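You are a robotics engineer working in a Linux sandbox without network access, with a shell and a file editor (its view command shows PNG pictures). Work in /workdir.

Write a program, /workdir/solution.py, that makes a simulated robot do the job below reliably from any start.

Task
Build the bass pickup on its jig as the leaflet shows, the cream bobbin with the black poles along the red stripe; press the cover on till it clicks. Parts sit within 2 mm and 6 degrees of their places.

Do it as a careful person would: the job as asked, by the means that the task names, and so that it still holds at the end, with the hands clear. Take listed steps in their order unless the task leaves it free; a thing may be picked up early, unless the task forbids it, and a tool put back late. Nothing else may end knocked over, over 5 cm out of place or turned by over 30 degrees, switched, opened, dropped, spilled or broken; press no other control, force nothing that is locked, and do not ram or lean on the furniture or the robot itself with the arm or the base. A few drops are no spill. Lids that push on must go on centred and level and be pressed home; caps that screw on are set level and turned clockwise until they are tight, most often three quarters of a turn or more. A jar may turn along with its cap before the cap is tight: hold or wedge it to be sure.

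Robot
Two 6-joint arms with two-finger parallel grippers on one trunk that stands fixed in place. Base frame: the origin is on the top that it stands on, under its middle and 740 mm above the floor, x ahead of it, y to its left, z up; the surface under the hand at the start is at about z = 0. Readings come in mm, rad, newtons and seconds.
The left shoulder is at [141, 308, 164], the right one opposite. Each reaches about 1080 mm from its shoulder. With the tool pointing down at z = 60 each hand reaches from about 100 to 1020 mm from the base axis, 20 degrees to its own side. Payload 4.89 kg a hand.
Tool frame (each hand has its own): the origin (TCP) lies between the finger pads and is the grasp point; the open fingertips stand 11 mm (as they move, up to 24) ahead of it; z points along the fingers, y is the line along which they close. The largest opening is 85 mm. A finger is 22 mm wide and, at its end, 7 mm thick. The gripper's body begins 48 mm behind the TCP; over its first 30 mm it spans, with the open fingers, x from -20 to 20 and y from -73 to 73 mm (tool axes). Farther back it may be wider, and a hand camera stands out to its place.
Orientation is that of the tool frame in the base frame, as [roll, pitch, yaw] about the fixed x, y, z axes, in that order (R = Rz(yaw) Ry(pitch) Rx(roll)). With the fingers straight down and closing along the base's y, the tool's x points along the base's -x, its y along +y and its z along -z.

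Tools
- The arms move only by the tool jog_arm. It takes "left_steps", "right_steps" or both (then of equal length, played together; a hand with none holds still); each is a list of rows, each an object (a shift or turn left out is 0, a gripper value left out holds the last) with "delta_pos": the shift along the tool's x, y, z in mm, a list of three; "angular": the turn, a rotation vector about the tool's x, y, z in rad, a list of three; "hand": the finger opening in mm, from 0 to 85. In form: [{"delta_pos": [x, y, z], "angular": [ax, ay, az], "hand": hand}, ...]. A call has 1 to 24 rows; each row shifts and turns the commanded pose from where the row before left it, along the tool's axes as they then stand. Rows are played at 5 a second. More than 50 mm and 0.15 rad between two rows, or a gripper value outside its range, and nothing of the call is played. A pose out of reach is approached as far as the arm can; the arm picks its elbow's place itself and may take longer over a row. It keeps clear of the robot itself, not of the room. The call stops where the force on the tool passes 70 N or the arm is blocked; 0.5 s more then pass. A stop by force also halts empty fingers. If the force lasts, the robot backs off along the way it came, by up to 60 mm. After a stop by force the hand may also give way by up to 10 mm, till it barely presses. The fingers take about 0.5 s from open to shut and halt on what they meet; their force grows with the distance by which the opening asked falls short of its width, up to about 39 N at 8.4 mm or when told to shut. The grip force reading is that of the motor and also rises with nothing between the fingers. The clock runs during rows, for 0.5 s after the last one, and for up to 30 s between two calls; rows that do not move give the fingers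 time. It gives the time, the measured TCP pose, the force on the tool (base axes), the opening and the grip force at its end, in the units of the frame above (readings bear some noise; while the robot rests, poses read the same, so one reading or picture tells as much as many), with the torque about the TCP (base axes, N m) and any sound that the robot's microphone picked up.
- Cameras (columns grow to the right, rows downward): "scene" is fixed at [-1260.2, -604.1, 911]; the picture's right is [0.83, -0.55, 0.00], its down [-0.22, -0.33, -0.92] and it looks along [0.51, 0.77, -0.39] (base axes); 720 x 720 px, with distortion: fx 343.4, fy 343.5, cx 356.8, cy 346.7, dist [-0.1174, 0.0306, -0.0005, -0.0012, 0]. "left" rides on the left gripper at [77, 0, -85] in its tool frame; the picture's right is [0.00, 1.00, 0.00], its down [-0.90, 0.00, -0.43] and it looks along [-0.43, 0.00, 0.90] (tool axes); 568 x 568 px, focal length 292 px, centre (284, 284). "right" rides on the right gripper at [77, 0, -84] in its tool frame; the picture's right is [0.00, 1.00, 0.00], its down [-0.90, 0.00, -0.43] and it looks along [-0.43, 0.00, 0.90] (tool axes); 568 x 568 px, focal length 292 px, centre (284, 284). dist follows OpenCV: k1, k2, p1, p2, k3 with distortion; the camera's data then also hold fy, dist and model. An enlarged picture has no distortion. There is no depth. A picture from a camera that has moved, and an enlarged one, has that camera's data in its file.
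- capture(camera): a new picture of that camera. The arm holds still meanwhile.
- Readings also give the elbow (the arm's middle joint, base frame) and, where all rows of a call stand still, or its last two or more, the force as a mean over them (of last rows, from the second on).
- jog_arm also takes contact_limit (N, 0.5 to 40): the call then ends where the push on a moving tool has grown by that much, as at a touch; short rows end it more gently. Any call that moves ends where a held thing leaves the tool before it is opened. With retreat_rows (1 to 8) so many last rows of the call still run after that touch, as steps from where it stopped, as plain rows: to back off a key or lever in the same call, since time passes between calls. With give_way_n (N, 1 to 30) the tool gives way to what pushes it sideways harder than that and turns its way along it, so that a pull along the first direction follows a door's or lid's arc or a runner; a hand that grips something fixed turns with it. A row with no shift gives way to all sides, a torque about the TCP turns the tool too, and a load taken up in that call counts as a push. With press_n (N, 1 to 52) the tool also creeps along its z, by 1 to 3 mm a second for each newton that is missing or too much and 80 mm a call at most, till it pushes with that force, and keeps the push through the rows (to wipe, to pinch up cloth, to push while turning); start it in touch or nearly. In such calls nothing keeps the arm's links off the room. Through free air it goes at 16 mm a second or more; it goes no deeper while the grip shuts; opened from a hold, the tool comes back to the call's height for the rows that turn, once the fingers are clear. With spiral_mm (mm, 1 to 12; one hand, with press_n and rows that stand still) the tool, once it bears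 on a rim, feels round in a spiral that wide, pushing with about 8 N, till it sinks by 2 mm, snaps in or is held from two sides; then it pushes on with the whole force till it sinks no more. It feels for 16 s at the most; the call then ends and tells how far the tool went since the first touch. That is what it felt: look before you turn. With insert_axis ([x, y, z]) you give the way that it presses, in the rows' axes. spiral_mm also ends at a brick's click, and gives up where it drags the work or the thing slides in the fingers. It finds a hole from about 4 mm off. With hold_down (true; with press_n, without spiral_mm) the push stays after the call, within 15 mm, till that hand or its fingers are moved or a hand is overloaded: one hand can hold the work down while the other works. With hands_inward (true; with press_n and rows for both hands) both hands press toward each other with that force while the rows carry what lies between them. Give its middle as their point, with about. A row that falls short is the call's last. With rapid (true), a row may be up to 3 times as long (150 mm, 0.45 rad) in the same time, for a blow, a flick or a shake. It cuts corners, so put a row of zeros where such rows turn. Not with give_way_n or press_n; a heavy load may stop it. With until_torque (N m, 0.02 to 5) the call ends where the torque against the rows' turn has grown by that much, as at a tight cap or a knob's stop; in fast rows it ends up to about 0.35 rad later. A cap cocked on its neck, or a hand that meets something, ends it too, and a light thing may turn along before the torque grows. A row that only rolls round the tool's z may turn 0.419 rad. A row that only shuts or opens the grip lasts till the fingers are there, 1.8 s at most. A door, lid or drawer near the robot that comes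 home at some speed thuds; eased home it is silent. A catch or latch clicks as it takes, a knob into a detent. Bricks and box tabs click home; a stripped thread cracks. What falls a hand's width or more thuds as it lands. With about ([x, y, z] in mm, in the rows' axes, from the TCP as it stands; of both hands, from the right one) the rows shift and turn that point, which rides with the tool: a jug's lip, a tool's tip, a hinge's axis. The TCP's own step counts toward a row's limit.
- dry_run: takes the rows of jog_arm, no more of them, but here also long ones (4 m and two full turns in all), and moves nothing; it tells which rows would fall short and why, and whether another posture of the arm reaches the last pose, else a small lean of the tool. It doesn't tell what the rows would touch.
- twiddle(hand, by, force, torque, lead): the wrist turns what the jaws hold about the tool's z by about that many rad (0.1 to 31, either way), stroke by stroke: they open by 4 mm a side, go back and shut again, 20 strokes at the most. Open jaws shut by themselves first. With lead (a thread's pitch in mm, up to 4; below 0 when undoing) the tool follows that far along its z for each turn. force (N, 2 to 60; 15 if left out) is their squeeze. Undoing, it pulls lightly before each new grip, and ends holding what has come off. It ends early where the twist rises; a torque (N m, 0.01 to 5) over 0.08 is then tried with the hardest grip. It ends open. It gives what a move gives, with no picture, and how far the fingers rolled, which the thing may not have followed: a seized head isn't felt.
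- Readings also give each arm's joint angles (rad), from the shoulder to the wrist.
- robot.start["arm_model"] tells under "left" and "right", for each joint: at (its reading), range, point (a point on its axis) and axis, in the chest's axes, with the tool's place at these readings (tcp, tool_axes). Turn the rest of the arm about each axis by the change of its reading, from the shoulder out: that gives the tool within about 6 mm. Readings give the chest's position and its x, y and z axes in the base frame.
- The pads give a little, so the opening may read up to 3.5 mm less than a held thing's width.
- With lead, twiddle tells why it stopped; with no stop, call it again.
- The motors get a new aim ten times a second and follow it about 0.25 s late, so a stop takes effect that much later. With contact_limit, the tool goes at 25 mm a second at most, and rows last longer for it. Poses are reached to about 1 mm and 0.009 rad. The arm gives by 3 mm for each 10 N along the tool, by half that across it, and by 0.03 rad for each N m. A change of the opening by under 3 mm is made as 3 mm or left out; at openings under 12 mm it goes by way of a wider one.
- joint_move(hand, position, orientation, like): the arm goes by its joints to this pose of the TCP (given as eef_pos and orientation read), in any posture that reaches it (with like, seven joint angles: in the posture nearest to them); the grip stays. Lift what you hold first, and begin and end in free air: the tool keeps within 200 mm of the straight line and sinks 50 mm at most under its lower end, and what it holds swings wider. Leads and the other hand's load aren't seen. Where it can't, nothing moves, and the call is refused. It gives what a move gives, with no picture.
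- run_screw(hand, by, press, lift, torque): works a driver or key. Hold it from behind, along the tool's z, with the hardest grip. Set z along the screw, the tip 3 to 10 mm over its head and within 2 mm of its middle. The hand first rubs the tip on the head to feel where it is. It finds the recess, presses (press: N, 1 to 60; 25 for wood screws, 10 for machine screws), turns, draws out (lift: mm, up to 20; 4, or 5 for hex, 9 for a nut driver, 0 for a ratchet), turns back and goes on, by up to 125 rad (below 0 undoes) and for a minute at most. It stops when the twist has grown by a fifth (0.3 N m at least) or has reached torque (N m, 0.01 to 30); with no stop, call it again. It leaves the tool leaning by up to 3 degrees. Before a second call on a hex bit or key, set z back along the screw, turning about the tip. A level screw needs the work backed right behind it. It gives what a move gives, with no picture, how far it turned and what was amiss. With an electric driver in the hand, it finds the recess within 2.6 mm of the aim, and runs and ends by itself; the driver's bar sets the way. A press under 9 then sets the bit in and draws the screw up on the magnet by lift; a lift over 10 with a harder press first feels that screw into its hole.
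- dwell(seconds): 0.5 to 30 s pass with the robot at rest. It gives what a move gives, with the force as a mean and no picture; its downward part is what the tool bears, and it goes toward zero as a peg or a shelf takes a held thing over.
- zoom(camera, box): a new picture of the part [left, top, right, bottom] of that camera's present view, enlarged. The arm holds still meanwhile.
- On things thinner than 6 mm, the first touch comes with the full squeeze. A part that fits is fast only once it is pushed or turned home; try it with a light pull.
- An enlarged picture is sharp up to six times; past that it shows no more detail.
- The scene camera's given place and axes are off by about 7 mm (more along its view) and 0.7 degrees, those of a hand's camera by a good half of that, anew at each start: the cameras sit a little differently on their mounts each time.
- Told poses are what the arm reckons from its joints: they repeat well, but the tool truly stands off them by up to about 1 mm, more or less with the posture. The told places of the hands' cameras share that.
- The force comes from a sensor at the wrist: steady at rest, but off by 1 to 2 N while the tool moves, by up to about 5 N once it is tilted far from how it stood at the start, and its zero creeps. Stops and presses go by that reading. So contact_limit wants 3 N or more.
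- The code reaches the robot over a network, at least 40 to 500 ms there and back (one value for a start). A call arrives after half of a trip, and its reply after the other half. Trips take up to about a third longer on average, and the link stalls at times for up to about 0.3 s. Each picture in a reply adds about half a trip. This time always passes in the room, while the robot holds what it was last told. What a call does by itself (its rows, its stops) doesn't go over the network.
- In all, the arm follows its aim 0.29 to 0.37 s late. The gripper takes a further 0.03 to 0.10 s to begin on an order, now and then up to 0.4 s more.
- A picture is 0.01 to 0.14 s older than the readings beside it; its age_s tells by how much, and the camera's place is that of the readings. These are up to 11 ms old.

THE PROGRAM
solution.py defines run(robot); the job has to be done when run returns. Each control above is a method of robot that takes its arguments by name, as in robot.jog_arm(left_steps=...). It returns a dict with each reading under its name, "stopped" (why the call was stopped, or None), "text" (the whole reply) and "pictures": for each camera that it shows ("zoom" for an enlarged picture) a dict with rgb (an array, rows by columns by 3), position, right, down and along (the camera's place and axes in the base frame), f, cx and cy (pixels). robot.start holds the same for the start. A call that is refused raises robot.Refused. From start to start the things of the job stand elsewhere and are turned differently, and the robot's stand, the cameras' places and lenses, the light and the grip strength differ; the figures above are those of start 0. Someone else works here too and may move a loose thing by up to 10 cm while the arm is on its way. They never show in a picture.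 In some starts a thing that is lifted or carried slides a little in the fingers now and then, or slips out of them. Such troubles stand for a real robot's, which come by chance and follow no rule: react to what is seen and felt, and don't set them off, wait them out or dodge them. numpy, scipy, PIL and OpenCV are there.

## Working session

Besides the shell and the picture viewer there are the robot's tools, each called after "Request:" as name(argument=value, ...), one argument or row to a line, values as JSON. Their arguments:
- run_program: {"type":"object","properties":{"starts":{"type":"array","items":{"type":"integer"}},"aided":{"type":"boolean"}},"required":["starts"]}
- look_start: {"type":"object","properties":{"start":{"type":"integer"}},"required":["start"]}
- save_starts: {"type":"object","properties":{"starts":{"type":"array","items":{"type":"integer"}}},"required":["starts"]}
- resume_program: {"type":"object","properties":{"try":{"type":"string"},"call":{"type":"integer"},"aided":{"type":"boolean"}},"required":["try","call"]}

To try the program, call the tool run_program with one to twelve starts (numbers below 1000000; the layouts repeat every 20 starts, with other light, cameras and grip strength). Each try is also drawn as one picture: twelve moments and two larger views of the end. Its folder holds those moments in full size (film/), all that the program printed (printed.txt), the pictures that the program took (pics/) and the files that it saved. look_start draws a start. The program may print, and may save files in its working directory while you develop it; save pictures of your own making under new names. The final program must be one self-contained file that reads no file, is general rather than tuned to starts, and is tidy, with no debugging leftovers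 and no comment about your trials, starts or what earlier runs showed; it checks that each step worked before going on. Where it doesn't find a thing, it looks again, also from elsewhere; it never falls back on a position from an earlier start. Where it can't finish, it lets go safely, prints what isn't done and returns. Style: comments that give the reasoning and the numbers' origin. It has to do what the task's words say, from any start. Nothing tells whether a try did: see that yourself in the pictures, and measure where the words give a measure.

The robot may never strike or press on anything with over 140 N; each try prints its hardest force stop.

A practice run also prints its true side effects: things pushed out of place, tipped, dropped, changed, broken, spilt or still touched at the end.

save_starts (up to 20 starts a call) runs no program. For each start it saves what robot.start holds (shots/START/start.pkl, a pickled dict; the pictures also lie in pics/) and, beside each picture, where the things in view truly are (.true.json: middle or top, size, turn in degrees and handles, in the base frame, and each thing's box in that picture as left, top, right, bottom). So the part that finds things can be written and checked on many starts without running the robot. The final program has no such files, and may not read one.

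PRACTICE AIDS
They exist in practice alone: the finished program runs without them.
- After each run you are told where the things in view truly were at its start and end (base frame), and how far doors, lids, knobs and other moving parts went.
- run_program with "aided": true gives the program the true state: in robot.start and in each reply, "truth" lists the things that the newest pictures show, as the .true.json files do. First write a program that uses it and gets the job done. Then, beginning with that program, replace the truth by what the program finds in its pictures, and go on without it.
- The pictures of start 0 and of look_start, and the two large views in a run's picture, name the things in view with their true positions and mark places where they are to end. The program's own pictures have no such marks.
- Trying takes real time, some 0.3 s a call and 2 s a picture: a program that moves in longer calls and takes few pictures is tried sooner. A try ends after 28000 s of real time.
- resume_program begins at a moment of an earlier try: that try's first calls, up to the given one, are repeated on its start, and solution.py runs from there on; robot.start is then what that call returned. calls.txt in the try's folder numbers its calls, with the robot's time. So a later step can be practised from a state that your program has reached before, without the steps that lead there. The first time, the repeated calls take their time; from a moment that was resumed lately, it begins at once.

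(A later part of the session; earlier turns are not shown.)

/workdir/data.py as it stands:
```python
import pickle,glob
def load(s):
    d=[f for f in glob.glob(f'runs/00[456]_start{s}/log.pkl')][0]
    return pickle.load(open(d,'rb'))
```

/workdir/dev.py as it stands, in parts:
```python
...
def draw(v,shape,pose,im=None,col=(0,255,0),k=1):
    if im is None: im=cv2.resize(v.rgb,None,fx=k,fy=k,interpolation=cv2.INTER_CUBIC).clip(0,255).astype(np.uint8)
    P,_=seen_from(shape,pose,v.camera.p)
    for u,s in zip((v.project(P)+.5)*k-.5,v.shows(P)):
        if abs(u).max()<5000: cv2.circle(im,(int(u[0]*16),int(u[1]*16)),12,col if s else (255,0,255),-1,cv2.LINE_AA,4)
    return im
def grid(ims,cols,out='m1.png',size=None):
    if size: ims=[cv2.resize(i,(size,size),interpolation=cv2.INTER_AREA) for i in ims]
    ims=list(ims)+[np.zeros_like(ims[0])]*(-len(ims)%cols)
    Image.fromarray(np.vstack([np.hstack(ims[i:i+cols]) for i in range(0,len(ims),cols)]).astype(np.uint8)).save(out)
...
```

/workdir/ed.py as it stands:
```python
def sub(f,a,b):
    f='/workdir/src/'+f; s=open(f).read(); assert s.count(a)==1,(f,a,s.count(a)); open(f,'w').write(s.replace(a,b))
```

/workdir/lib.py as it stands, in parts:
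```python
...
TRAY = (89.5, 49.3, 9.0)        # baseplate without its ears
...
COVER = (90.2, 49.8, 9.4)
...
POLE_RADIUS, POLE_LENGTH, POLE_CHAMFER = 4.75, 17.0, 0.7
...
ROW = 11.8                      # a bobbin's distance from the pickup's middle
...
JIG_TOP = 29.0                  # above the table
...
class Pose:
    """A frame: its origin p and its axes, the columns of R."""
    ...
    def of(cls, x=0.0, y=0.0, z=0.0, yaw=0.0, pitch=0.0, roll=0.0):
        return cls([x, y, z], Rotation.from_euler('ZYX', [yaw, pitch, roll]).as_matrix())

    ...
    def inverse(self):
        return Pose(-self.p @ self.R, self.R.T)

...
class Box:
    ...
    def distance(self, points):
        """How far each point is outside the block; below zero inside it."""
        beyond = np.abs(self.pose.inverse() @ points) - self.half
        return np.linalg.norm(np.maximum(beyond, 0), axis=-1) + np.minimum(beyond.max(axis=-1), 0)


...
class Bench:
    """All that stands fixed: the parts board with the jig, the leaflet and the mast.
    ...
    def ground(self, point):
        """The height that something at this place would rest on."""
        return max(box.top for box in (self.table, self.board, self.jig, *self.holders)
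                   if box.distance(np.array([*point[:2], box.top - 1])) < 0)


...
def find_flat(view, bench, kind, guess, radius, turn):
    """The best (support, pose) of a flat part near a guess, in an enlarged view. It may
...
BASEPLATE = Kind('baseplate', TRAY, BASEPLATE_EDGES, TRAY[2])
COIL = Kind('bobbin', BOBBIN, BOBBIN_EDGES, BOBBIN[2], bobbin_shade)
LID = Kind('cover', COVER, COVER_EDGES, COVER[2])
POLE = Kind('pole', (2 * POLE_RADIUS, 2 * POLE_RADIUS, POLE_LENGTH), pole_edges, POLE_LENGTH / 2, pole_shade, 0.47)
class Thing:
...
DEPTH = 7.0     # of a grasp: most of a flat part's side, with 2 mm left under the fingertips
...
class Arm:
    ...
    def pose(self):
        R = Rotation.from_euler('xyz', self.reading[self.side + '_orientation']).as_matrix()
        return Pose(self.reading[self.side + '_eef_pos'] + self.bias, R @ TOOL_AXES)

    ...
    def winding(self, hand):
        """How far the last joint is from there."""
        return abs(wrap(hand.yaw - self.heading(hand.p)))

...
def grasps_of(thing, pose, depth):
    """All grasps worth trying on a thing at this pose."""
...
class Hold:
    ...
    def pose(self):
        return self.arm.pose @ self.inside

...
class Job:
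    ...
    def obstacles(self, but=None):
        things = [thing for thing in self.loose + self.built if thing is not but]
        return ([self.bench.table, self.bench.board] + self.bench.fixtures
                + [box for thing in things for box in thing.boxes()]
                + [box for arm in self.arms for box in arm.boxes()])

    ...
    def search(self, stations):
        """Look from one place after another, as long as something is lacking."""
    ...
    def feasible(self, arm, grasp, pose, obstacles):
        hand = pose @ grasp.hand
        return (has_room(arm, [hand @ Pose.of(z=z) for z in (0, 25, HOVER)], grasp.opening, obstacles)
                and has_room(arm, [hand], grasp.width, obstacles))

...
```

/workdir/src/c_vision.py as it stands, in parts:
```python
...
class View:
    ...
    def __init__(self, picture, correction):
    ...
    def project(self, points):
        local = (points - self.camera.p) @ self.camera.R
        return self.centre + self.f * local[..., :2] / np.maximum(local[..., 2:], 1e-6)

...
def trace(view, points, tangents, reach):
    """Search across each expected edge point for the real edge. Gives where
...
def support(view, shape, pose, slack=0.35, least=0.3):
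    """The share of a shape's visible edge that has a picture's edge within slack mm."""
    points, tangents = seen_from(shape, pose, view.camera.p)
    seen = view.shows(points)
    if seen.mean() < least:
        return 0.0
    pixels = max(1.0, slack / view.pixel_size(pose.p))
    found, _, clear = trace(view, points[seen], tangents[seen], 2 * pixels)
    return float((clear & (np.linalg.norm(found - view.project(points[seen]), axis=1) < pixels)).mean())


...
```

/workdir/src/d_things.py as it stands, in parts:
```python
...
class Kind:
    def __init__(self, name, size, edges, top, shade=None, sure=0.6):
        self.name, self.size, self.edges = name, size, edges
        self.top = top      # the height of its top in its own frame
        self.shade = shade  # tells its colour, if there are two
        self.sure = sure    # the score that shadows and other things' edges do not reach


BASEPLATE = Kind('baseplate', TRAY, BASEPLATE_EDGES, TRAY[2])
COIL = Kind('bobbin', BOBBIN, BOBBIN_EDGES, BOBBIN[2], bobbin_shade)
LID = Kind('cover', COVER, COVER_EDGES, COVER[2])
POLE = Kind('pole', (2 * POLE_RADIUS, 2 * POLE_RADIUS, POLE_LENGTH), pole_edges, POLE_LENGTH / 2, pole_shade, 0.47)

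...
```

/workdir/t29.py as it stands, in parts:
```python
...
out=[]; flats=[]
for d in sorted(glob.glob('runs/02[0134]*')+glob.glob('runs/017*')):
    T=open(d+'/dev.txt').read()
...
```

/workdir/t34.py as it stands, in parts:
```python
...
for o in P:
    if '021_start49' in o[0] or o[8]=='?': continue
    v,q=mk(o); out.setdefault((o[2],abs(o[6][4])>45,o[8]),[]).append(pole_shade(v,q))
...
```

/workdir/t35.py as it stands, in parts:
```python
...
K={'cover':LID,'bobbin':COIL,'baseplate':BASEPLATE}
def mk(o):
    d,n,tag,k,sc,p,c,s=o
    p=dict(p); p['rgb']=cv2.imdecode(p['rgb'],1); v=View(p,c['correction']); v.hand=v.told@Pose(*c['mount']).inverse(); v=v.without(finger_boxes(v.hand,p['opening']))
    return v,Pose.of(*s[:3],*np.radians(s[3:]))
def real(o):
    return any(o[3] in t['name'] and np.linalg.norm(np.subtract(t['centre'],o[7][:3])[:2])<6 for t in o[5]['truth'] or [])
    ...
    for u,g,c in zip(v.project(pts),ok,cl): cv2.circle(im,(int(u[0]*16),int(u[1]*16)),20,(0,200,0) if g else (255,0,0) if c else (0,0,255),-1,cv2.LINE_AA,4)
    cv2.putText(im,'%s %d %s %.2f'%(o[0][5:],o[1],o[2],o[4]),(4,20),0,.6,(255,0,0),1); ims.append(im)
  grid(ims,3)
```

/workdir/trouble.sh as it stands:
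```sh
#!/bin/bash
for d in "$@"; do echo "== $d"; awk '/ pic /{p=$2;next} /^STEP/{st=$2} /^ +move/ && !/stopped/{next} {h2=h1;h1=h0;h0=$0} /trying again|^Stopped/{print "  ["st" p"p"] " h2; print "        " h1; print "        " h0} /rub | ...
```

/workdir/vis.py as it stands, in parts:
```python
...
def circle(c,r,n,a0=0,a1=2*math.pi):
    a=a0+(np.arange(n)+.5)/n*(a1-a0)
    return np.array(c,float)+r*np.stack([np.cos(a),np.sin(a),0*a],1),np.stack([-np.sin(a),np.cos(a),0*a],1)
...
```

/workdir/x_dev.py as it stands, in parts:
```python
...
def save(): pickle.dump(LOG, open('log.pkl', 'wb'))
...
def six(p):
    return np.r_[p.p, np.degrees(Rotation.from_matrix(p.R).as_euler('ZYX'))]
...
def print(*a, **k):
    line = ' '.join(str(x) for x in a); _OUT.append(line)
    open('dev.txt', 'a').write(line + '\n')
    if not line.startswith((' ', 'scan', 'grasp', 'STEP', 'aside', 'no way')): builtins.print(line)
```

```bash
cd /workdir && cat > e1.py <<'E'
from ed import sub
sub('c_vision.py', '''    found, _, clear = trace(view, points[seen], tangents[seen], 2 * pixels)
    return float((clear & (np.linalg.norm(found - view.project(points[seen]), axis=1) < pixels)).mean())
''', '''    found, across, clear = trace(view, points[seen], tangents[seen], 2 * pixels + 0.5)
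    offsets = ((found - view.project(points[seen])) * across).sum(axis=1)
    # Here too the whole shape may look larger or smaller by some tenths of a pixel.
    return max(float((clear & (np.abs(offsets - growth) < pixels)).mean()) for growth in np.linspace(-0.6, 0.6, 5))
''')
sub('d_things.py', "def __init__(self, name, size, edges, top, shade=None, sure=0.6):", "def __init__(self, name, size, edges, top, sure, shade=None):")
sub('d_things.py', '''        self.shade = shade  # tells its colour, if there are two
        self.sure = sure    # the score that shadows and other things' edges do not reach
''', '''        self.sure = sure    # the score that shadows and other things' edges do not reach
        self.shade = shade  # tells its colour, if there are two
''')
sub('d_things.py', "BASEPLATE_EDGES, TRAY[2])", "BASEPLATE_EDGES, TRAY[2], 0.55)")
sub('d_things.py', "BOBBIN[2], bobbin_shade)", "BOBBIN[2], 0.66, bobbin_shade)")
sub('d_things.py', "COVER_EDGES, COVER[2])", "COVER_EDGES, COVER[2], 0.66)")
sub('d_things.py', "pole_shade, 0.47)", "0.47, pole_shade)")
E
python3 e1.py && ./build.sh x_dev.py && cat > t36.py <<'E'
from t35 import *
ims=[]
for o in F:
    if real(o): continue
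    v,q=mk(o); k=K[o[3]]; s2,q2=find_flat(v,Bench(Pose(*o[6]['jig'])),k,q,8,.07)
    print(o[:5],s2,six(q),six(q2)); im=draw(v,k.edges,q2); cv2.putText(im,'%s %d %s %.2f'%(o[0][5:],o[1],o[2],s2),(4,20),0,.6,(255,0,0),1); ims.append(im)
grid(ims,3,size=400)
E
python3 t36.py; ./trouble.sh 024_start63; grep -n -B12 -A25 'no room' runs/024_start63/dev.txt | grep -v '^      move' | cut -c1-200 | head -90
```

```text
('runs/017_start3', 10, 'scan', 'bobbin', 0.62) 0.9538461538461539 [328.13 -34.93   9.    20.89   0.    -0.01] [345.84 -28.16   9.    20.85   0.01  -0.01]
('runs/017_start3', 11, 'scan', 'bobbin', 0.65) 0.9461538461538461 [363.65 -21.4    9.    20.93   0.    -0.01] [345.86 -28.17   9.    20.85   0.01  -0.01]
('runs/020_start41', 8, 'scan', 'cover', 0.41) 0.7712765957446809 [ 335.47 -105.54   16.99  105.91    0.      0.02] [ 342.88 -126.25    8.98  105.94   -0.03    0.03]
('runs/020_start41', 9, 'scan', 'cover', 0.31) 0.776595744680851 [ 347.96 -144.45    8.99  105.98    0.01    0.03] [ 342.76 -126.2     8.97  105.92   -0.03    0.03]
('runs/020_start41', 45, 'again', 'bobbin', 0.17) 0.25384615384615383 [341.02  15.18  29.    91.98   0.     0.  ] [339.98  31.37  29.01  87.65  -0.01  -0.  ]
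('runs/021_start54', 130, 'scan', 'cover', 0.71) 0.9787234042553191 [306.51 -47.22  37.03  90.18  -2.07  -0.99] [306.23 -28.5   38.19  89.93  -0.2   -0.11]
('runs/021_start54', 131, 'scan', 'cover', 0.72) 0.9361702127659575 [306.57  -9.73  37.16  89.71   1.27  -1.16] [306.21 -28.49  38.22  89.97  -0.28  -0.11]
('runs/023_start58', 13, 'scan', 'bobbin', 0.39) 0.3923076923076923 [256.41  90.83  -2.05  -0.36  -0.45  11.36] [256.44  93.79   0.     0.27   0.    -0.  ]
('runs/023_start58', 22, 'scan', 'bobbin', 0.56) 0.5923076923076923 [ 20.8  444.28  29.   128.75   0.     0.  ] [ 20.8  444.27  29.   128.74  -0.    -0.  ]
== 024_start63
  [4 p66]    at grasp [ 0.34  0.09  0.11 -0.11 -0.3  -0.24] [ 0.2 -0.3 -0.5]
              move [0. 0. 0.] [0. 0. 0.] stopped in row 3 (right hand): the held thing left the tool; the commanded pose is now the measured one
        stopped in row 3 (right hand): the held thing left the tool; the commanded pose is now the measured one; trying again
  [8 p105]    proud -0.2 [0.9912280701754386, 0.9545454545454546] False
        STEP 8 black pole 595.0
        there is no room to take the pole; trying again
  [8 p108] scan right [230.   148.45 190.     0.    25.21   0.  ] ['pole']
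           pole 0.62 0.82 [ 73.07 147.96   4.75  -1.83  89.99  -0.02] 0.1732056885957718
        there is no room to take the pole; trying again
432-      move [-0.08  0.29 -0.21] [-0.29 -0.1  -0.06] 
433-   lowered [ 0.13 -0.05  5.19] [-0.3  0.3 -0.1] bottom 6.6 in
434-      move [ 0.14  0.04 -0.5 ] [ 0.23 -0.1  -0.  ] 
435-      move [-0.24  0.47  0.45] [-0.28 -0.11  0.21] 
436-   touch -0.2
437-      move [-0.64  0.47  0.25] [ 0.18 -0.11  0.21] 
438-      pic 105 set
439-   jig [204.23  70.18 -89.98] 1.00
440-   built bobbin 0.99 [  0.08 -11.25   0.26]
441-   built bobbin 0.95 [ 0.73 12.08  0.06]
442-   proud -0.2 [0.9912280701754386, 0.9545454545454546] False
443-STEP 8 black pole 595.0
444:there is no room to take the pole; trying again
445-STEP 8 black pole 595.0
446-      move [ 0.07  0.36 -0.93] [-0.09 -0.23 -0.38] 
447-scan right [230.   148.45 190.     0.    25.21   0.  ] ['pole']
448-      pic 106 scan
449-      pic 107 scan
450-      pic 108 scan
451-   pole 0.62 0.82 [ 73.07 147.96   4.75  -1.83  89.99  -0.02] 0.1732056885957718
452-      move [0.67 0.52 0.37] [ 0.11  0.17 -0.09] 
453-      move [-0.24 -0.17  1.07] [-0.09 -0.17 -0.32] 
454:there is no room to take the pole; trying again
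455-STEP 8 black pole 613.7
456-      move [-0.34 -0.23  0.67] [-0.32  0.   -0.32] 
457-scan left [230.   147.96 190.     0.    25.21   0.  ] ['pole']
458-      pic 109 scan
459-      pic 110 scan
460-      pic 111 scan
461-   pole 0.63 0.74 [ 72.86 148.84   4.75  -1.98  90.     0.09] 0.14429253339767456
462-      move [-0.54 -0.26  0.49] [0.26 0.17 0.09] 
463-grasp left [ 73.46 148.82  28.3   -2.07  25.21  -0.  ] 24.35
464-      pic 112 again
465-   again pole 0.86 [  73.    148.16    4.74  178.05   90.   -179.96] by [ 0.14 -0.68 -0.01] 0.14531832933425903
466-      move [ 0.4  -0.18  0.18] [0.17 0.17 0.09] 
467-      pic 113 again
468-   again pole 0.85 [  73.17  148.41    4.73  178.29   89.99 -179.99] by [ 0.18  0.25 -0.01] 0.08131534606218338
469-      move [ 0.32 -0.58  0.13] [-0.09  0.16  0.09] 
470-   at grasp [-0.11 -0.86  0.5  -0.09  0.16  0.13] [-0.7  0.3  0.1]
471-      move [ 0.74 -0.44  0.08] [ 0.02 -0.01 -0.09] 
472-      move [ 0.02 -0.33  0.48] [-0.14 -0.05  0.03] 
473-aside [293.57  99.52  13.75 -67.5   90.     0.  ] [293.84  98.87  37.79 -67.5   24.86   0.  ]
474-      move [-0.   -1.1   0.01] [-0.13 -0.05  0.03] 
475-      move [-0.17 -0.17  0.38] [0.49 0.03 0.09] 
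476-grasp left [301.72  79.84  30.54 -67.5   65.     0.  ] 0
477-      pic 114 again
478-   again pole 0.84 [293.75  99.96  13.75 112.32  90.     0.24] by [0.18 0.44 0.  ] 0.19306319952011108
479-      move [ 0.71 -0.71  0.34] [-0.06  0.09 -0.03] 
```

View /workdir/m1.png

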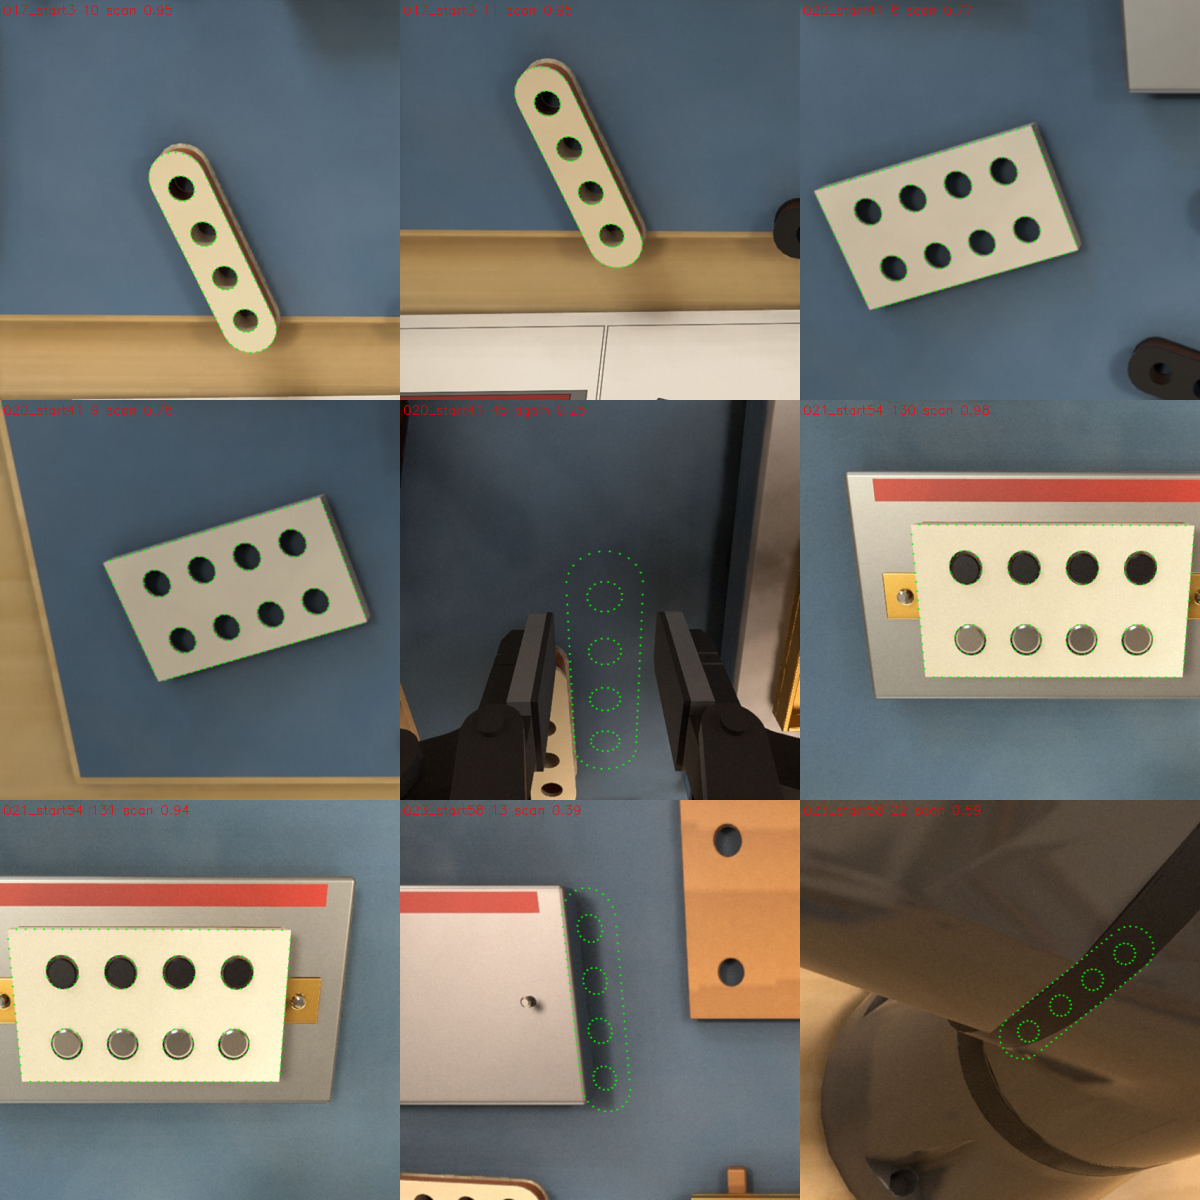

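```bash
cd /workdir && ls shots | head -30 | tr '\n' ' '; ls shots/3 shots/3/pics; python3 - <<'E'
import json,glob,pickle
f=glob.glob('shots/3/pics/*scene*.true.json')[0]; t=json.load(open(f)); t=t['things'] if isinstance(t,dict) else t
for x in t: print({k:v for k,v in x.items() if k!='box'})
s=pickle.load(open('shots/3/start.pkl','rb')); print(s.keys())
E
cat t27.py | head -40; grep -n "pole" runs/024_start63/printed.txt | head -20; ls runs/024_start63 | head -20
```

```text
0 1 10 11 12 13 14 15 16 17 18 19 2 3 4 5 6 7 8 9 shots/3:
pics
start.pkl

shots/3/pics:
000_left.json
000_left.png
000_left.true.json
000_right.json
000_right.png
000_right.true.json
000_scene.json
000_scene.png
000_scene.true.json
{'name': 'brass baseplate', 'centre': [310.0, 225.0, 22.0], 'size': [120.0, 49.0, 9.0], 'yaw': -90.0, 'tilt': 0, 'foot_top_z': [17.0, 26.0]}
{'name': 'cream wound bobbin', 'centre': [346.0, -27.0, 16.0], 'size': [85.0, 21.0, 13.0], 'yaw': 21.0, 'tilt': 0, 'foot_top_z': [9.0, 22.0]}
{'name': 'black wound bobbin', 'centre': [373.0, 89.0, 16.0], 'size': [85.0, 21.0, 13.0], 'yaw': -92.0, 'tilt': 0, 'foot_top_z': [9.0, 22.0]}
{'name': 'pickup cover', 'centre': [287.0, -139.0, 14.0], 'size': [90.0, 50.0, 9.0], 'yaw': 174.0, 'tilt': 0, 'foot_top_z': [9.0, 18.0]}
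{'name': 'leaflet', 'centre': [508.0, 79.0, 133.0], 'size': [420.0, 193.0, 265.0], 'yaw': -89.0, 'tilt': 0, 'foot_top_z': [0.0, 265.0]}
{'name': 'drum key', 'centre': [729.0, 399.0, 66.0], 'size': [42.0, 43.0, 12.0], 'yaw': -70.0, 'tilt': 0, 'foot_top_z': [60.0, 72.0]}
{'name': 'board wiper', 'centre': [750.0, 0.0, 75.0], 'size': [100.0, 45.0, 30.0], 'yaw': -10.0, 'tilt': 0, 'foot_top_z': [60.0, 90.0]}
{'name': 'drum tension gauge', 'centre': [760.0, 260.0, 112.0], 'size': [64.0, 64.0, 104.0], 'yaw': -90.0, 'tilt': 0, 'foot_top_z': [60.0, 164.0]}
{'name': 'glockenspiel', 'centre': [790.0, 700.0, 80.0], 'size': [466.0, 190.0, 39.0], 'yaw': -90.0, 'tilt': 0, 'foot_top_z': [60.0, 99.0]}
dict_keys(['stopped', 'text', 'clock', 'left_eef_pos', 'left_orientation', 'left_force', 'left_moment', 'left_opening', 'left_finger_force', 'left_joint angles', 'left_elbow', 'right_eef_pos', 'right_orientation', 'right_force', 'right_moment', 'right_opening', 'right_finger_force', 'right_joint angles', 'right_elbow', 'chest position', 'chest axes', 'pictures', 'arm_model'])
from dev import *
import re
# collect all flat-part looks: (run, pic, kind, result)
out=[]
for d in sorted(glob.glob('runs/02[01]*')+glob.glob('runs/017*')):
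    T=open(d+'/dev.txt').read()
    ms=re.findall(r'pic (\d+) (again|scan)\n   (?:again )?(bobbin|cover|baseplate) (?:\S+ )?(\S+) \[([^\]]*)\]',T)[:26]
    L=pickle.load(open(d+'/log.pkl','rb')); cal=L[-1]['cal']
    for n,tag,k,sc,s in ms:
        p=L[int(n)]
        out.append((d,int(n),tag,k,float(sc),p,cal[p['hand']],np.array(s.split(),float)))
    del L
pickle.dump(out,open('flat.pkl','wb')); print(len(out))
2:there is no room to take the pole; trying again
3:there is no room to take the pole; trying again
calls.txt
dev.txt
film
film.png
log.pkl
pics
printed.txt
solution.py
```

```bash
cd /workdir && cat > t37.py <<'E'
from dev import *
import re,types
LAY={}
for d in sorted(glob.glob('runs/02[0134]*')+glob.glob('runs/017*')):
    if '021_start49' in d: continue
    T=open(d+'/dev.txt').read(); H=T.split('STEP 0')[0]; n=int(d.split('start')[1])%20
    th=[]
    for k,sc,s in re.findall(r'\n   (pole|bobbin|cover|baseplate) \S+ (\S+) \[([^\]]*)\]',H):
        s=np.array(s.split(),float)
        if float(sc)>(.5 if k=='pole' else .66) and all(np.linalg.norm(s[:2]-o[1][:2])>8 for o in th): th.append((k,s))
    j=np.array(re.search(r'jig \[([^\]]*)\]',T).group(1).split(),float)
    LAY[n]=(j,th,d)
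pickle.dump(LAY,open('lay.pkl','wb'))
im=np.full((1000,1300,3),255,np.uint8)
def px(x,y): return int(650-y*1.5),int(850-x*1.5)
for n,(j,th,d) in sorted(LAY.items()):
    print(n,d,j,len(th),[ (int(s[0]),int(s[1])) for k,s in th if k=='pole' and abs(s[4])>45])
    cv2.drawMarker(im,px(*j[:2]),(255,0,0),cv2.MARKER_CROSS,14)
    for k,s in th:
        cv2.circle(im,px(*s[:2]),7 if k=='pole' else 14,(0,0,255) if k!='pole' else (255,0,255) if abs(s[4])>45 else (0,0,0),1); cv2.putText(im,str(n),px(*s[:2]),0,.35,(0,120,0),1)
cv2.circle(im,px(0,0),87,(0,0,0),2)
for sg in(1,-1): cv2.circle(im,px(60,420*sg),114,(0,0,0),2)
Image.fromarray(im).save('m1.png')
E
python3 t37.py
```

```text
0 runs/024_start60 [205.54  71.24 -90.18] 12 []
1 runs/024_start61 [254.63  18.52 -90.11] 12 []
2 runs/024_start62 [255.67  19.59 -90.12] 12 []
3 runs/024_start63 [203.9   70.04 -89.98] 12 [(230, 311), (72, 148), (229, -89)]
4 runs/024_start64 [204.37 -29.84 -90.08] 12 []
5 runs/024_start65 [304.61  70.65 -90.02] 12 []
6 runs/024_start66 [305.03 -29.29 -90.17] 12 []
7 runs/024_start67 [304.49  18.78 -90.21] 12 []
8 runs/024_start68 [306.09  70.42 -89.82] 12 []
9 runs/024_start69 [305.93  71.01 -90.05] 12 []
10 runs/024_start70 [255.58  69.06 -89.84] 11 [(131, 138)]
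11 runs/024_start71 [206.    19.51 -90.37] 12 []
12 runs/017_start12 [254.75 -29.54 -90.06] 12 [(404, 212)]
13 runs/021_start53 [204.12 -28.69 -89.78] 12 []
14 runs/021_start54 [305.39 -29.51 -90.12] 12 [(178, 46)]
15 runs/023_start55 [304.54  68.56 -89.99] 12 [(227, -26)]
16 runs/023_start56 [255.21  21.28 -90.08] 12 [(139, -152)]
17 runs/023_start57 [254.08  21.23 -90.17] 12 [(300, -220)]
18 runs/023_start58 [254.98  19.98 -90.14] 12 []
19 runs/023_start59 [304.99  18.36 -90.15] 12 []
```

View /workdir/m1.png

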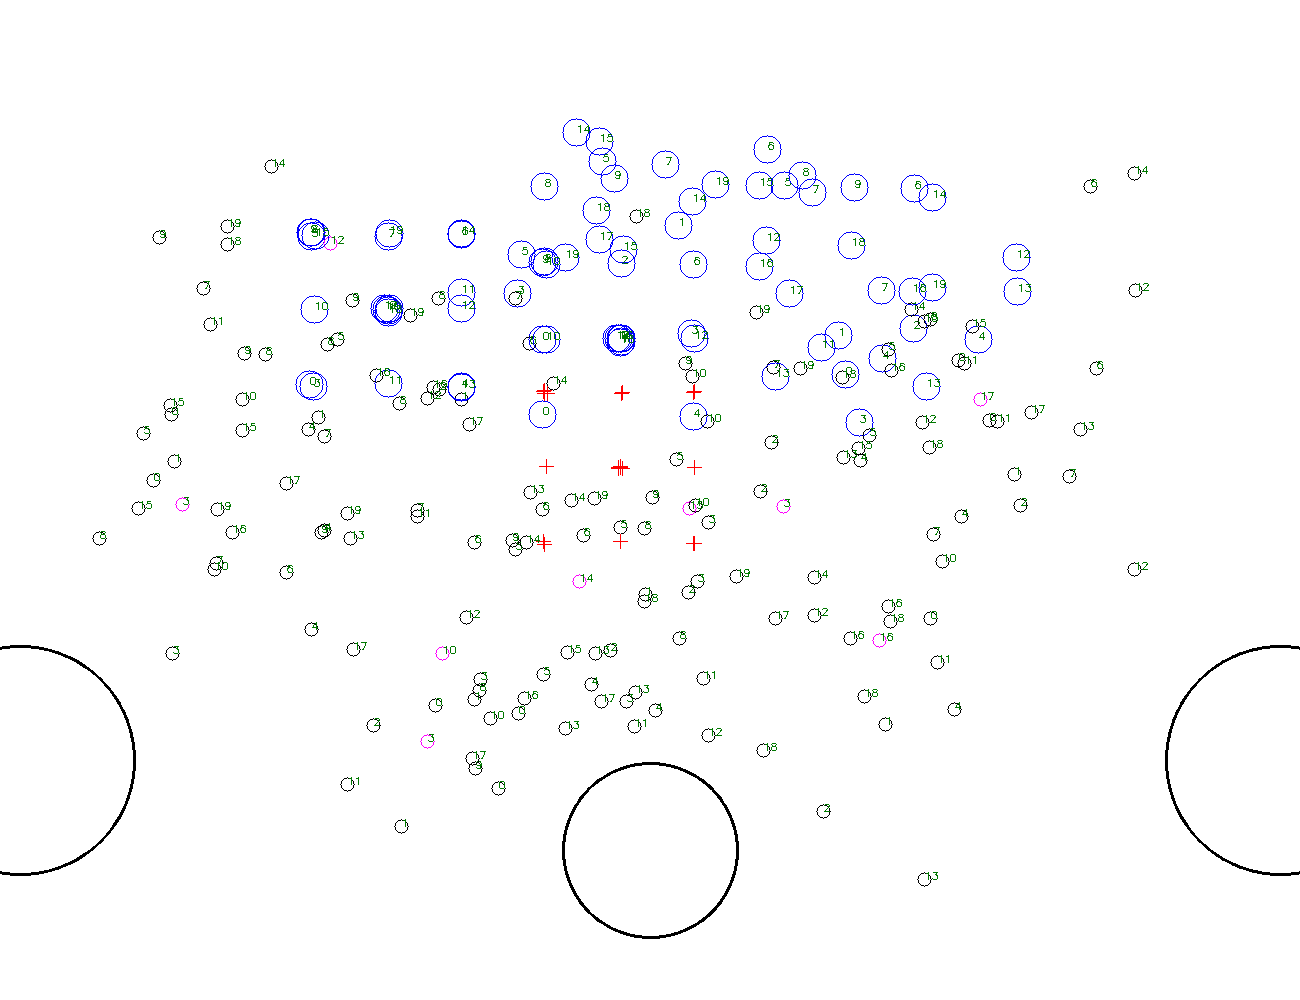

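```bash
cd /workdir && cat > t38.py <<'E'
from dev import *
import types,sys
LAY=pickle.load(open('lay.pkl','rb'))
S=pickle.load(open('shots/3/start.pkl','rb'))
class R: start=S
K={'cover':LID,'bobbin':COIL,'baseplate':BASEPLATE,'pole':POLE}
def thing(k,pose):
    t=Thing.__new__(Thing); t.kind,t.pose=k,pose; return t
def mkjob(n):
    j,th,d=LAY[n]; job=Job(R); job.jig=Pose.of(*j[:2],JIG_TOP,math.radians(j[2])); job.bench=Bench(job.jig)
    job.loose=[thing(K[k],Pose.of(*s[:3],*np.radians(s[3:]))) for k,s in th if k in('pole','cover')]
    job.built=[thing(BASEPLATE,job.jig),thing(COIL,job.jig@Pose.of(0,-ROW,3)),thing(COIL,job.jig@Pose.of(0,ROW,3))]
    return job
def count(job,t,most=3):
    obs=[b for b in job.obstacles(but=t) if b.distance(t.pose.p)<450]; c=0; best=None
    for g in sorted(grasps_of(t,t.pose,DEPTH),key=lambda g:g.cost):
        h=t.pose@g.hand
        for arm in job.arms:
            if arm.winding(h)<2.8 and arm.sign*h.p[1]>-250 and job.feasible(arm,g,t.pose,obs):
                c+=1; best=best if best is not None else g.cost
                break
        if c>=most: break
    return c,best
if __name__=='__main__':
  tot=bad=0
  for n in sorted(LAY):
    job=mkjob(n)
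    for t in [t for t in job.loose if t.kind is POLE]:
        z=job.bench.ground(t.pose.p); p=t.pose.p.copy(); old=t.pose
        if not(p[0]<170 or min(b.distance(p) for b in job.bench.rim+[b for b in job.obstacles(but=t)[2:]])<25): tot+=8; continue
        res=[]
        for yaw in np.arange(8)*math.pi/8:
            t.pose=Pose.of(*p[:2],z+POLE_RADIUS,yaw,math.pi/2); res.append(count(job,t,2)[0])
        t.pose=Pose.of(*p[:2],z+8.5); st=count(job,t,5)
        t.pose=old; tot+=8; bad+=res.count(0)
        if min(res)<2 or st[0]<5: print(n,np.round(p[:2]),'jig frame',np.round(job.jig.inverse()@p)[:2],z,res,st,flush=True)
  print(bad,tot)
E
time python3 t38.py
```

```text
0 [290. 319.] jig frame [-248.   84.] 0.0 [0, 0, 2, 2, 2, 2, 0, 0] (5, 12.6)
0 [ 97. 143.] jig frame [ -72. -109.] 9.0 [2, 0, 2, 2, 0, 2, 2, 2] (5, 12.6)
0 [91. 87.] jig frame [ -16. -115.] 9.0 [2, 2, 2, 0, 0, 2, 0, 0] (5, 12.6)
0 [ 41. 101.] jig frame [ -29. -165.] 0.0 [0, 2, 0, 0, 0, 2, 2, 2] (5, 14.4)
1 [100. 117.] jig frame [ -98. -155.] 0.0 [2, 2, 0, 2, 2, 2, 2, 2] (5, 12.6)
1 [ 16. 166.] jig frame [-147. -239.] 0.0 [2, 2, 2, 0, 0, 0, 2, 2] (5, 12.6)
2 [133.  27.] jig frame [  -7. -122.] 0.0 [2, 0, 0, 0, 2, 0, 0, 0] (5, 0.0)
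2 [272. -81.] jig frame [100.  16.] 9.0 [2, 2, 2, 2, 2, 0, 2, 2] (5, 0.0)
2 [ 83. 184.] jig frame [-164. -173.] 0.0 [2, 2, 0, 0, 0, 0, 2, 2] (5, 14.4)
2 [  26. -115.] jig frame [ 135. -230.] 0.0 [2, 0, 0, 0, 0, 0, 2, 2] (5, 14.4)
2 [239. -73.] jig frame [ 93. -17.] 9.0 [2, 0, 0, 2, 2, 2, 0, 0] (5, 0.0)
3 [131. 318.] jig frame [-248.  -73.] 0.0 [0, 0, 0, 0, 0, 0, 0, 0] (0, None)
3 [99. 16.] jig frame [  54. -105.] 9.0 [2, 2, 2, 2, 2, 2, 0, 2] (5, 12.6)
3 [230. 312.] jig frame [-241.   27.] 0.0 [0, 0, 0, 2, 0, 0, 0, 0] (5, 12.6)
3 [ 72. 148.] jig frame [ -78. -132.] 0.0 [2, 0, 0, 0, 0, 0, 0, 2] (5, 12.6)
3 [229. -89.] jig frame [159.  25.] 9.0 [2, 2, 0, 2, 2, 0, 0, 2] (5, 0.0)
3 [179. -32.] jig frame [102. -25.] 9.0 [2, 0, 0, 0, 2, 0, 0, 0] (5, 0.0)
4 [213. 217.] jig frame [-247.    8.] 0.0 [2, 2, 0, 2, 2, 2, 0, 0] (5, 12.6)
4 [93. -4.] jig frame [ -26. -112.] 9.0 [2, 2, 2, 0, 0, 0, 2, 2] (5, 12.6)
4 [147. 225.] jig frame [-255.  -57.] 0.0 [0, 0, 0, 0, 2, 2, 2, 0] (5, 16.0)
4 [ 222. -208.] jig frame [178.  18.] 9.0 [2, 0, 0, 2, 2, 0, 0, 2] (5, 0.0)
5 [260. -18.] jig frame [ 88. -44.] 9.0 [2, 2, 2, 2, 2, 2, 0, 2] (5, 0.0)
7 [276. 217.] jig frame [-198.  -29.] 9.0 [2, 0, 0, 0, 2, 0, 0, 0] (5, 0.0)
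7 [226. 155.] jig frame [-136.  -79.] 9.0 [2, 0, 0, 0, 2, 0, 0, 0] (5, 0.0)
8 [298. 167.] jig frame [-97.  -8.] 9.0 [2, 0, 0, 2, 2, 2, 0, 0] (5, 0.0)
9 [211. 219.] jig frame [-148.  -95.] 9.0 [2, 2, 2, 2, 2, 0, 2, 2] (5, 12.6)
9 [ 54. 116.] jig frame [ -45. -252.] 0.0 [2, 2, 0, 0, 0, 0, 2, 2] (5, 12.6)
9 [324. -24.] jig frame [95. 18.] 9.0 [2, 0, 2, 2, 2, 2, 2, 2] (5, 0.0)
10 [187. 291.] jig frame [-222.  -68.] 9.0 [0, 2, 2, 2, 0, 0, 0, 2] (5, 16.0)
10 [131. 138.] jig frame [ -70. -124.] 0.0 [2, 0, 0, 0, 2, 0, 0, 0] (5, 12.6)
10 [ 88. 106.] jig frame [ -38. -168.] 0.0 [2, 2, 0, 0, 2, 2, 0, 2] (5, 12.6)
10 [230. -30.] jig frame [ 99. -26.] 9.0 [2, 0, 0, 2, 2, 2, 0, 0] (5, 0.0)
11 [222. 155.] jig frame [-135.   15.] 9.0 [2, 0, 0, 0, 2, 0, 0, 0] (5, 0.0)
11 [82. 10.] jig frame [  10. -124.] 0.0 [2, 0, 0, 0, 0, 0, 0, 0] (5, 14.4)
11 [ 43. 202.] jig frame [-181. -164.] 0.0 [2, 2, 0, 0, 0, 2, 0, 2] (5, 12.6)
12 [405. 213.] jig frame [-242.  150.] 0.0 [2, 0, 0, 2, 2, 2, 0, 0] (5, 0.0)
12 [ 76. -39.] jig frame [  10. -179.] 0.0 [0, 0, 0, 0, 0, 2, 2, 2] (5, 14.4)
13 [81. 56.] jig frame [ -86. -123.] 0.0 [2, 0, 0, 0, 0, 0, 0, 0] (5, 14.4)
13 [ -20. -183.] jig frame [ 154. -225.] 0.0 [2, 2, 2, 0, 0, 0, 2, 2] (5, 12.6)
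14 [311.  65.] jig frame [-94.   6.] 9.0 [2, 2, 0, 2, 2, 2, 0, 0] (5, 0.0)
14 [179.  47.] jig frame [ -76. -127.] 0.0 [2, 0, 0, 0, 2, 0, 0, 0] (5, 0.0)
14 [ 182. -109.] jig frame [  80. -123.] 0.0 [2, 0, 0, 0, 2, 0, 0, 0] (5, 0.0)
15 [296. 319.] jig frame [-251.   -8.] 0.0 [0, 0, 2, 2, 2, 2, 2, 0] (5, 12.6)
15 [279. 272.] jig frame [-203.  -25.] 9.0 [0, 0, 0, 2, 2, 0, 0, 0] (5, 12.6)
15 [ 268. -139.] jig frame [208. -37.] 9.0 [2, 2, 0, 2, 2, 2, 2, 2] (5, 0.0)
16 [101.  84.] jig frame [ -62. -154.] 0.0 [2, 2, 2, 0, 2, 2, 2, 2] (5, 12.6)
16 [ 140. -153.] jig frame [ 174. -115.] 0.0 [0, 0, 0, 0, 0, 0, 0, 0] (0, None)
17 [133. 198.] jig frame [-176. -121.] 0.0 [0, 0, 0, 0, 0, 0, 0, 0] (5, 15.6)
17 [ 61. 118.] jig frame [ -97. -193.] 0.0 [2, 0, 0, 0, 0, 0, 0, 2] (5, 12.6)
17 [99. 32.] jig frame [ -10. -155.] 0.0 [2, 2, 2, 0, 0, 0, 0, 2] (5, 12.6)
17 [ 301. -221.] jig frame [242.  47.] 0.0 [2, 0, 0, 0, 2, 0, 0, 0] (5, 0.0)
18 [ 67. -75.] jig frame [  96. -188.] 0.0 [2, 0, 0, 0, 0, 2, 2, 2] (5, 14.4)
19 [224. 202.] jig frame [-183.  -81.] 9.0 [2, 0, 0, 2, 2, 0, 0, 2] (5, 0.0)
19 [182. -58.] jig frame [  77. -123.] 0.0 [2, 0, 0, 0, 2, 0, 0, 0] (5, 0.0)
19 [ 321. -100.] jig frame [119.  17.] 9.0 [2, 2, 0, 0, 2, 2, 0, 0] (5, 0.0)
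236 1280
real	3m33.304s
user	3m25.048s
sys	0m7.454s
```

```bash
cd /workdir; grep -h -i "fall short" runs/024_start6[03]/calls.txt | cut -c1-300 | head; head -c 1500 runs/024_start63/calls.txt; grep -c dry_run runs/024_start63/calls.txt
```

```text
1 2.8 s jog_arm
2 6.8 s jog_arm
3 10.0 s jog_arm
4 11.6 s jog_arm
5 11.8 s capture
6 14.6 s jog_arm
7 14.8 s zoom
8 16.9 s jog_arm
9 17.1 s zoom
10 20.8 s jog_arm
11 21.1 s zoom
12 24.8 s jog_arm
13 25.0 s zoom
14 28.7 s jog_arm
15 28.9 s zoom
16 31.0 s jog_arm
17 33.8 s jog_arm
18 35.4 s jog_arm
19 35.6 s dry_run
20 39.8 s jog_arm
21 40.0 s capture
22 41.3 s zoom
23 43.1 s zoom
24 45.0 s zoom
25 45.7 s zoom
26 46.3 s zoom
27 47.0 s dry_run
28 49.7 s jog_arm
29 49.9 s capture
30 50.8 s zoom
31 51.5 s zoom
32 52.9 s zoom
33 54.2 s zoom
34 55.8 s zoom
35 56.8 s zoom
36 57.8 s zoom
37 58.8 s zoom
38 59.7 s zoom
39 61.2 s zoom
40 62.8 s zoom
41 63.8 s dry_run
42 66.2 s jog_arm
43 66.4 s zoom
44 68.0 s zoom
45 69.5 s zoom
46 71.1 s zoom
47 71.9 s zoom
48 72.8 s zoom
49 73.6 s zoom
50 74.7 s zoom
51 75.5 s dry_run
52 79.9 s jog_arm
53 83.1 s jog_arm
54 84.8 s jog_arm
55 85.0 s capture
56 87.8 s jog_arm
57 87.9 s zoom
58 90.1 s jog_arm
59 90.3 s zoom
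60 94.0 s jog_arm
61 94.3 s zoom
62 98.0 s jog_arm
63 98.2 s zoom
64 101.9 s jog_arm
65 102.2 s zoom
66 104.0 s jog_arm
67 106.5 s jog_arm
68 108.1 s jog_arm
69 108.4 s dry_run
70 112.6 s jog_arm
71 112.8 s dry_run
72 115.5 s jog_arm
73 115.7 s zoom
74 117.2 s zoom
75 118.6 s zoom
76 119.4 s dry_run
77 119.7 s dry_run
78 124.1 s jog_arm
79 124.3 s zoom
80 126.4 s jog_arm
81 126.6 s zoom
82 128.8 s jog_arm
83 131.0 s jog_arm
84 133.0 s jog_arm
85 134.8 s jog_arm
86 135.0 s dry_run
87 138.0 s jog_arm
88 138.2 s zoom
89 140.3 s jog_arm
90 151
```

```bash
cd /workdir && grep -n "^grasp" runs/024_start63/dev.txt | head -30; python3 - <<'E'
import pickle,numpy as np
S=pickle.load(open('shots/3/start.pkl','rb'))
np.set_printoptions(precision=2,suppress=True)
for k,v in S['arm_model']['left'].items(): print(k,np.array(v))
print(S['left_joint angles'],S['right_joint angles'],S['left_eef_pos'],S['right_eef_pos'])
E
```

```text
100:grasp right [308.97 224.51  40.43  89.88   0.02   0.  ] 0.0
130:grasp right [344.41 -27.52  39.55  20.83   0.    -0.01] 0.0
163:grasp right [371.36  88.39  42.81  87.41  -0.05   0.06] 0.0
196:grasp right [113.84 113.21  44.87  45.    14.9    0.01] 12.6
209:grasp right [263.72 159.6   43.77  67.5    0.     0.  ] 0.0
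243:grasp right [ 99.78  15.99  44.87 180.   -14.91   0.01] 12.6
262:grasp right [229.21 -89.28  34.97  -0.07   0.     0.  ] 15.0
266:grasp right [234.41 -89.36  36.97   0.19 -14.9   -0.  ] 21.65
279:grasp right [301.43  -0.8   30.54  67.5   65.     0.  ] 0
283:grasp right [300.32  -1.8   30.55  67.85  65.    -0.  ] 0
296:grasp right [293.42  39.52  43.77  45.     0.     0.  ] 0.0
330:grasp right [106.79  15.85  44.87 180.   -14.91   0.  ] 12.6
343:grasp right [263.27 -20.4   43.77  45.     0.     0.  ] 0.0
377:grasp right [179.16 -31.55  43.77  45.     0.     0.  ] 0.0
411:grasp right [218.08 -39.18  43.77  45.     0.01  -0.01] 0.0
463:grasp left [ 73.46 148.82  28.3   -2.07  25.21  -0.  ] 24.35
476:grasp left [301.72  79.84  30.54 -67.5   65.     0.  ] 0
489:grasp left [293.5   69.52  43.77 -45.     0.     0.  ] 0.0
523:grasp left [230.41 310.94  28.29  89.7  -25.21   0.  ] 24.35
536:grasp left [301.87 179.2   30.54  67.5   65.     0.  ] 0
540:grasp left [301.06 177.68  30.54  67.45  65.    -0.  ] 0
553:grasp left [263.72 159.6   43.77 -22.5    0.     0.  ] 0.0
587:grasp left [130.68 309.31  34.73  90.01 -34.38  -0.01] 16.0
600:grasp left [293.72 159.52  43.77 -22.5    0.     0.  ] 0.0
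634:grasp left [ 285.21 -139.49   32.71   -6.25    0.04    0.06] 0.0
at [-0.37 -0.04  0.    1.76  1.72  1.57 -0.37]
range [[-2.97  2.97]
 [-1.66  1.95]
 [ 0.    0.  ]
 [ 0.03  2.86]
 [-1.15  4.76]
 [-2.97  2.97]
 [-3.05  3.05]]
point [[ 60.  420.    0. ]
 [109.3 291.1   0. ]
 [109.3 291.1   0. ]
 [ 46.3 407.3 424.7]
 [408.6 545.8 368.1]
 [454.  427.2 368.1]
 [547.4 462.9 268.1]]
axis [[ 0.    0.   -1.  ]
 [-0.36  0.93  0.  ]
 [ 0.    0.    0.  ]
 [-0.36  0.93  0.  ]
 [ 0.36 -0.93  0.  ]
 [ 0.93  0.36  0.  ]
 [-0.   -0.    1.  ]]
slides [False False False False False False False]
tcp [547.5 462.9 126.1]
tool_axes [[-1.  0. -0.]
 [ 0.  1.  0.]
 [ 0.  0. -1.]]
[-0.365, -0.04, 0.0, 1.756, 1.716, 1.571, -0.367] [0.386, 0.234, 0.0, 1.433, 1.67, 1.569, 0.384] [547.6, 463.1, 290.3] [556.3, -74.3, 298.1]
```

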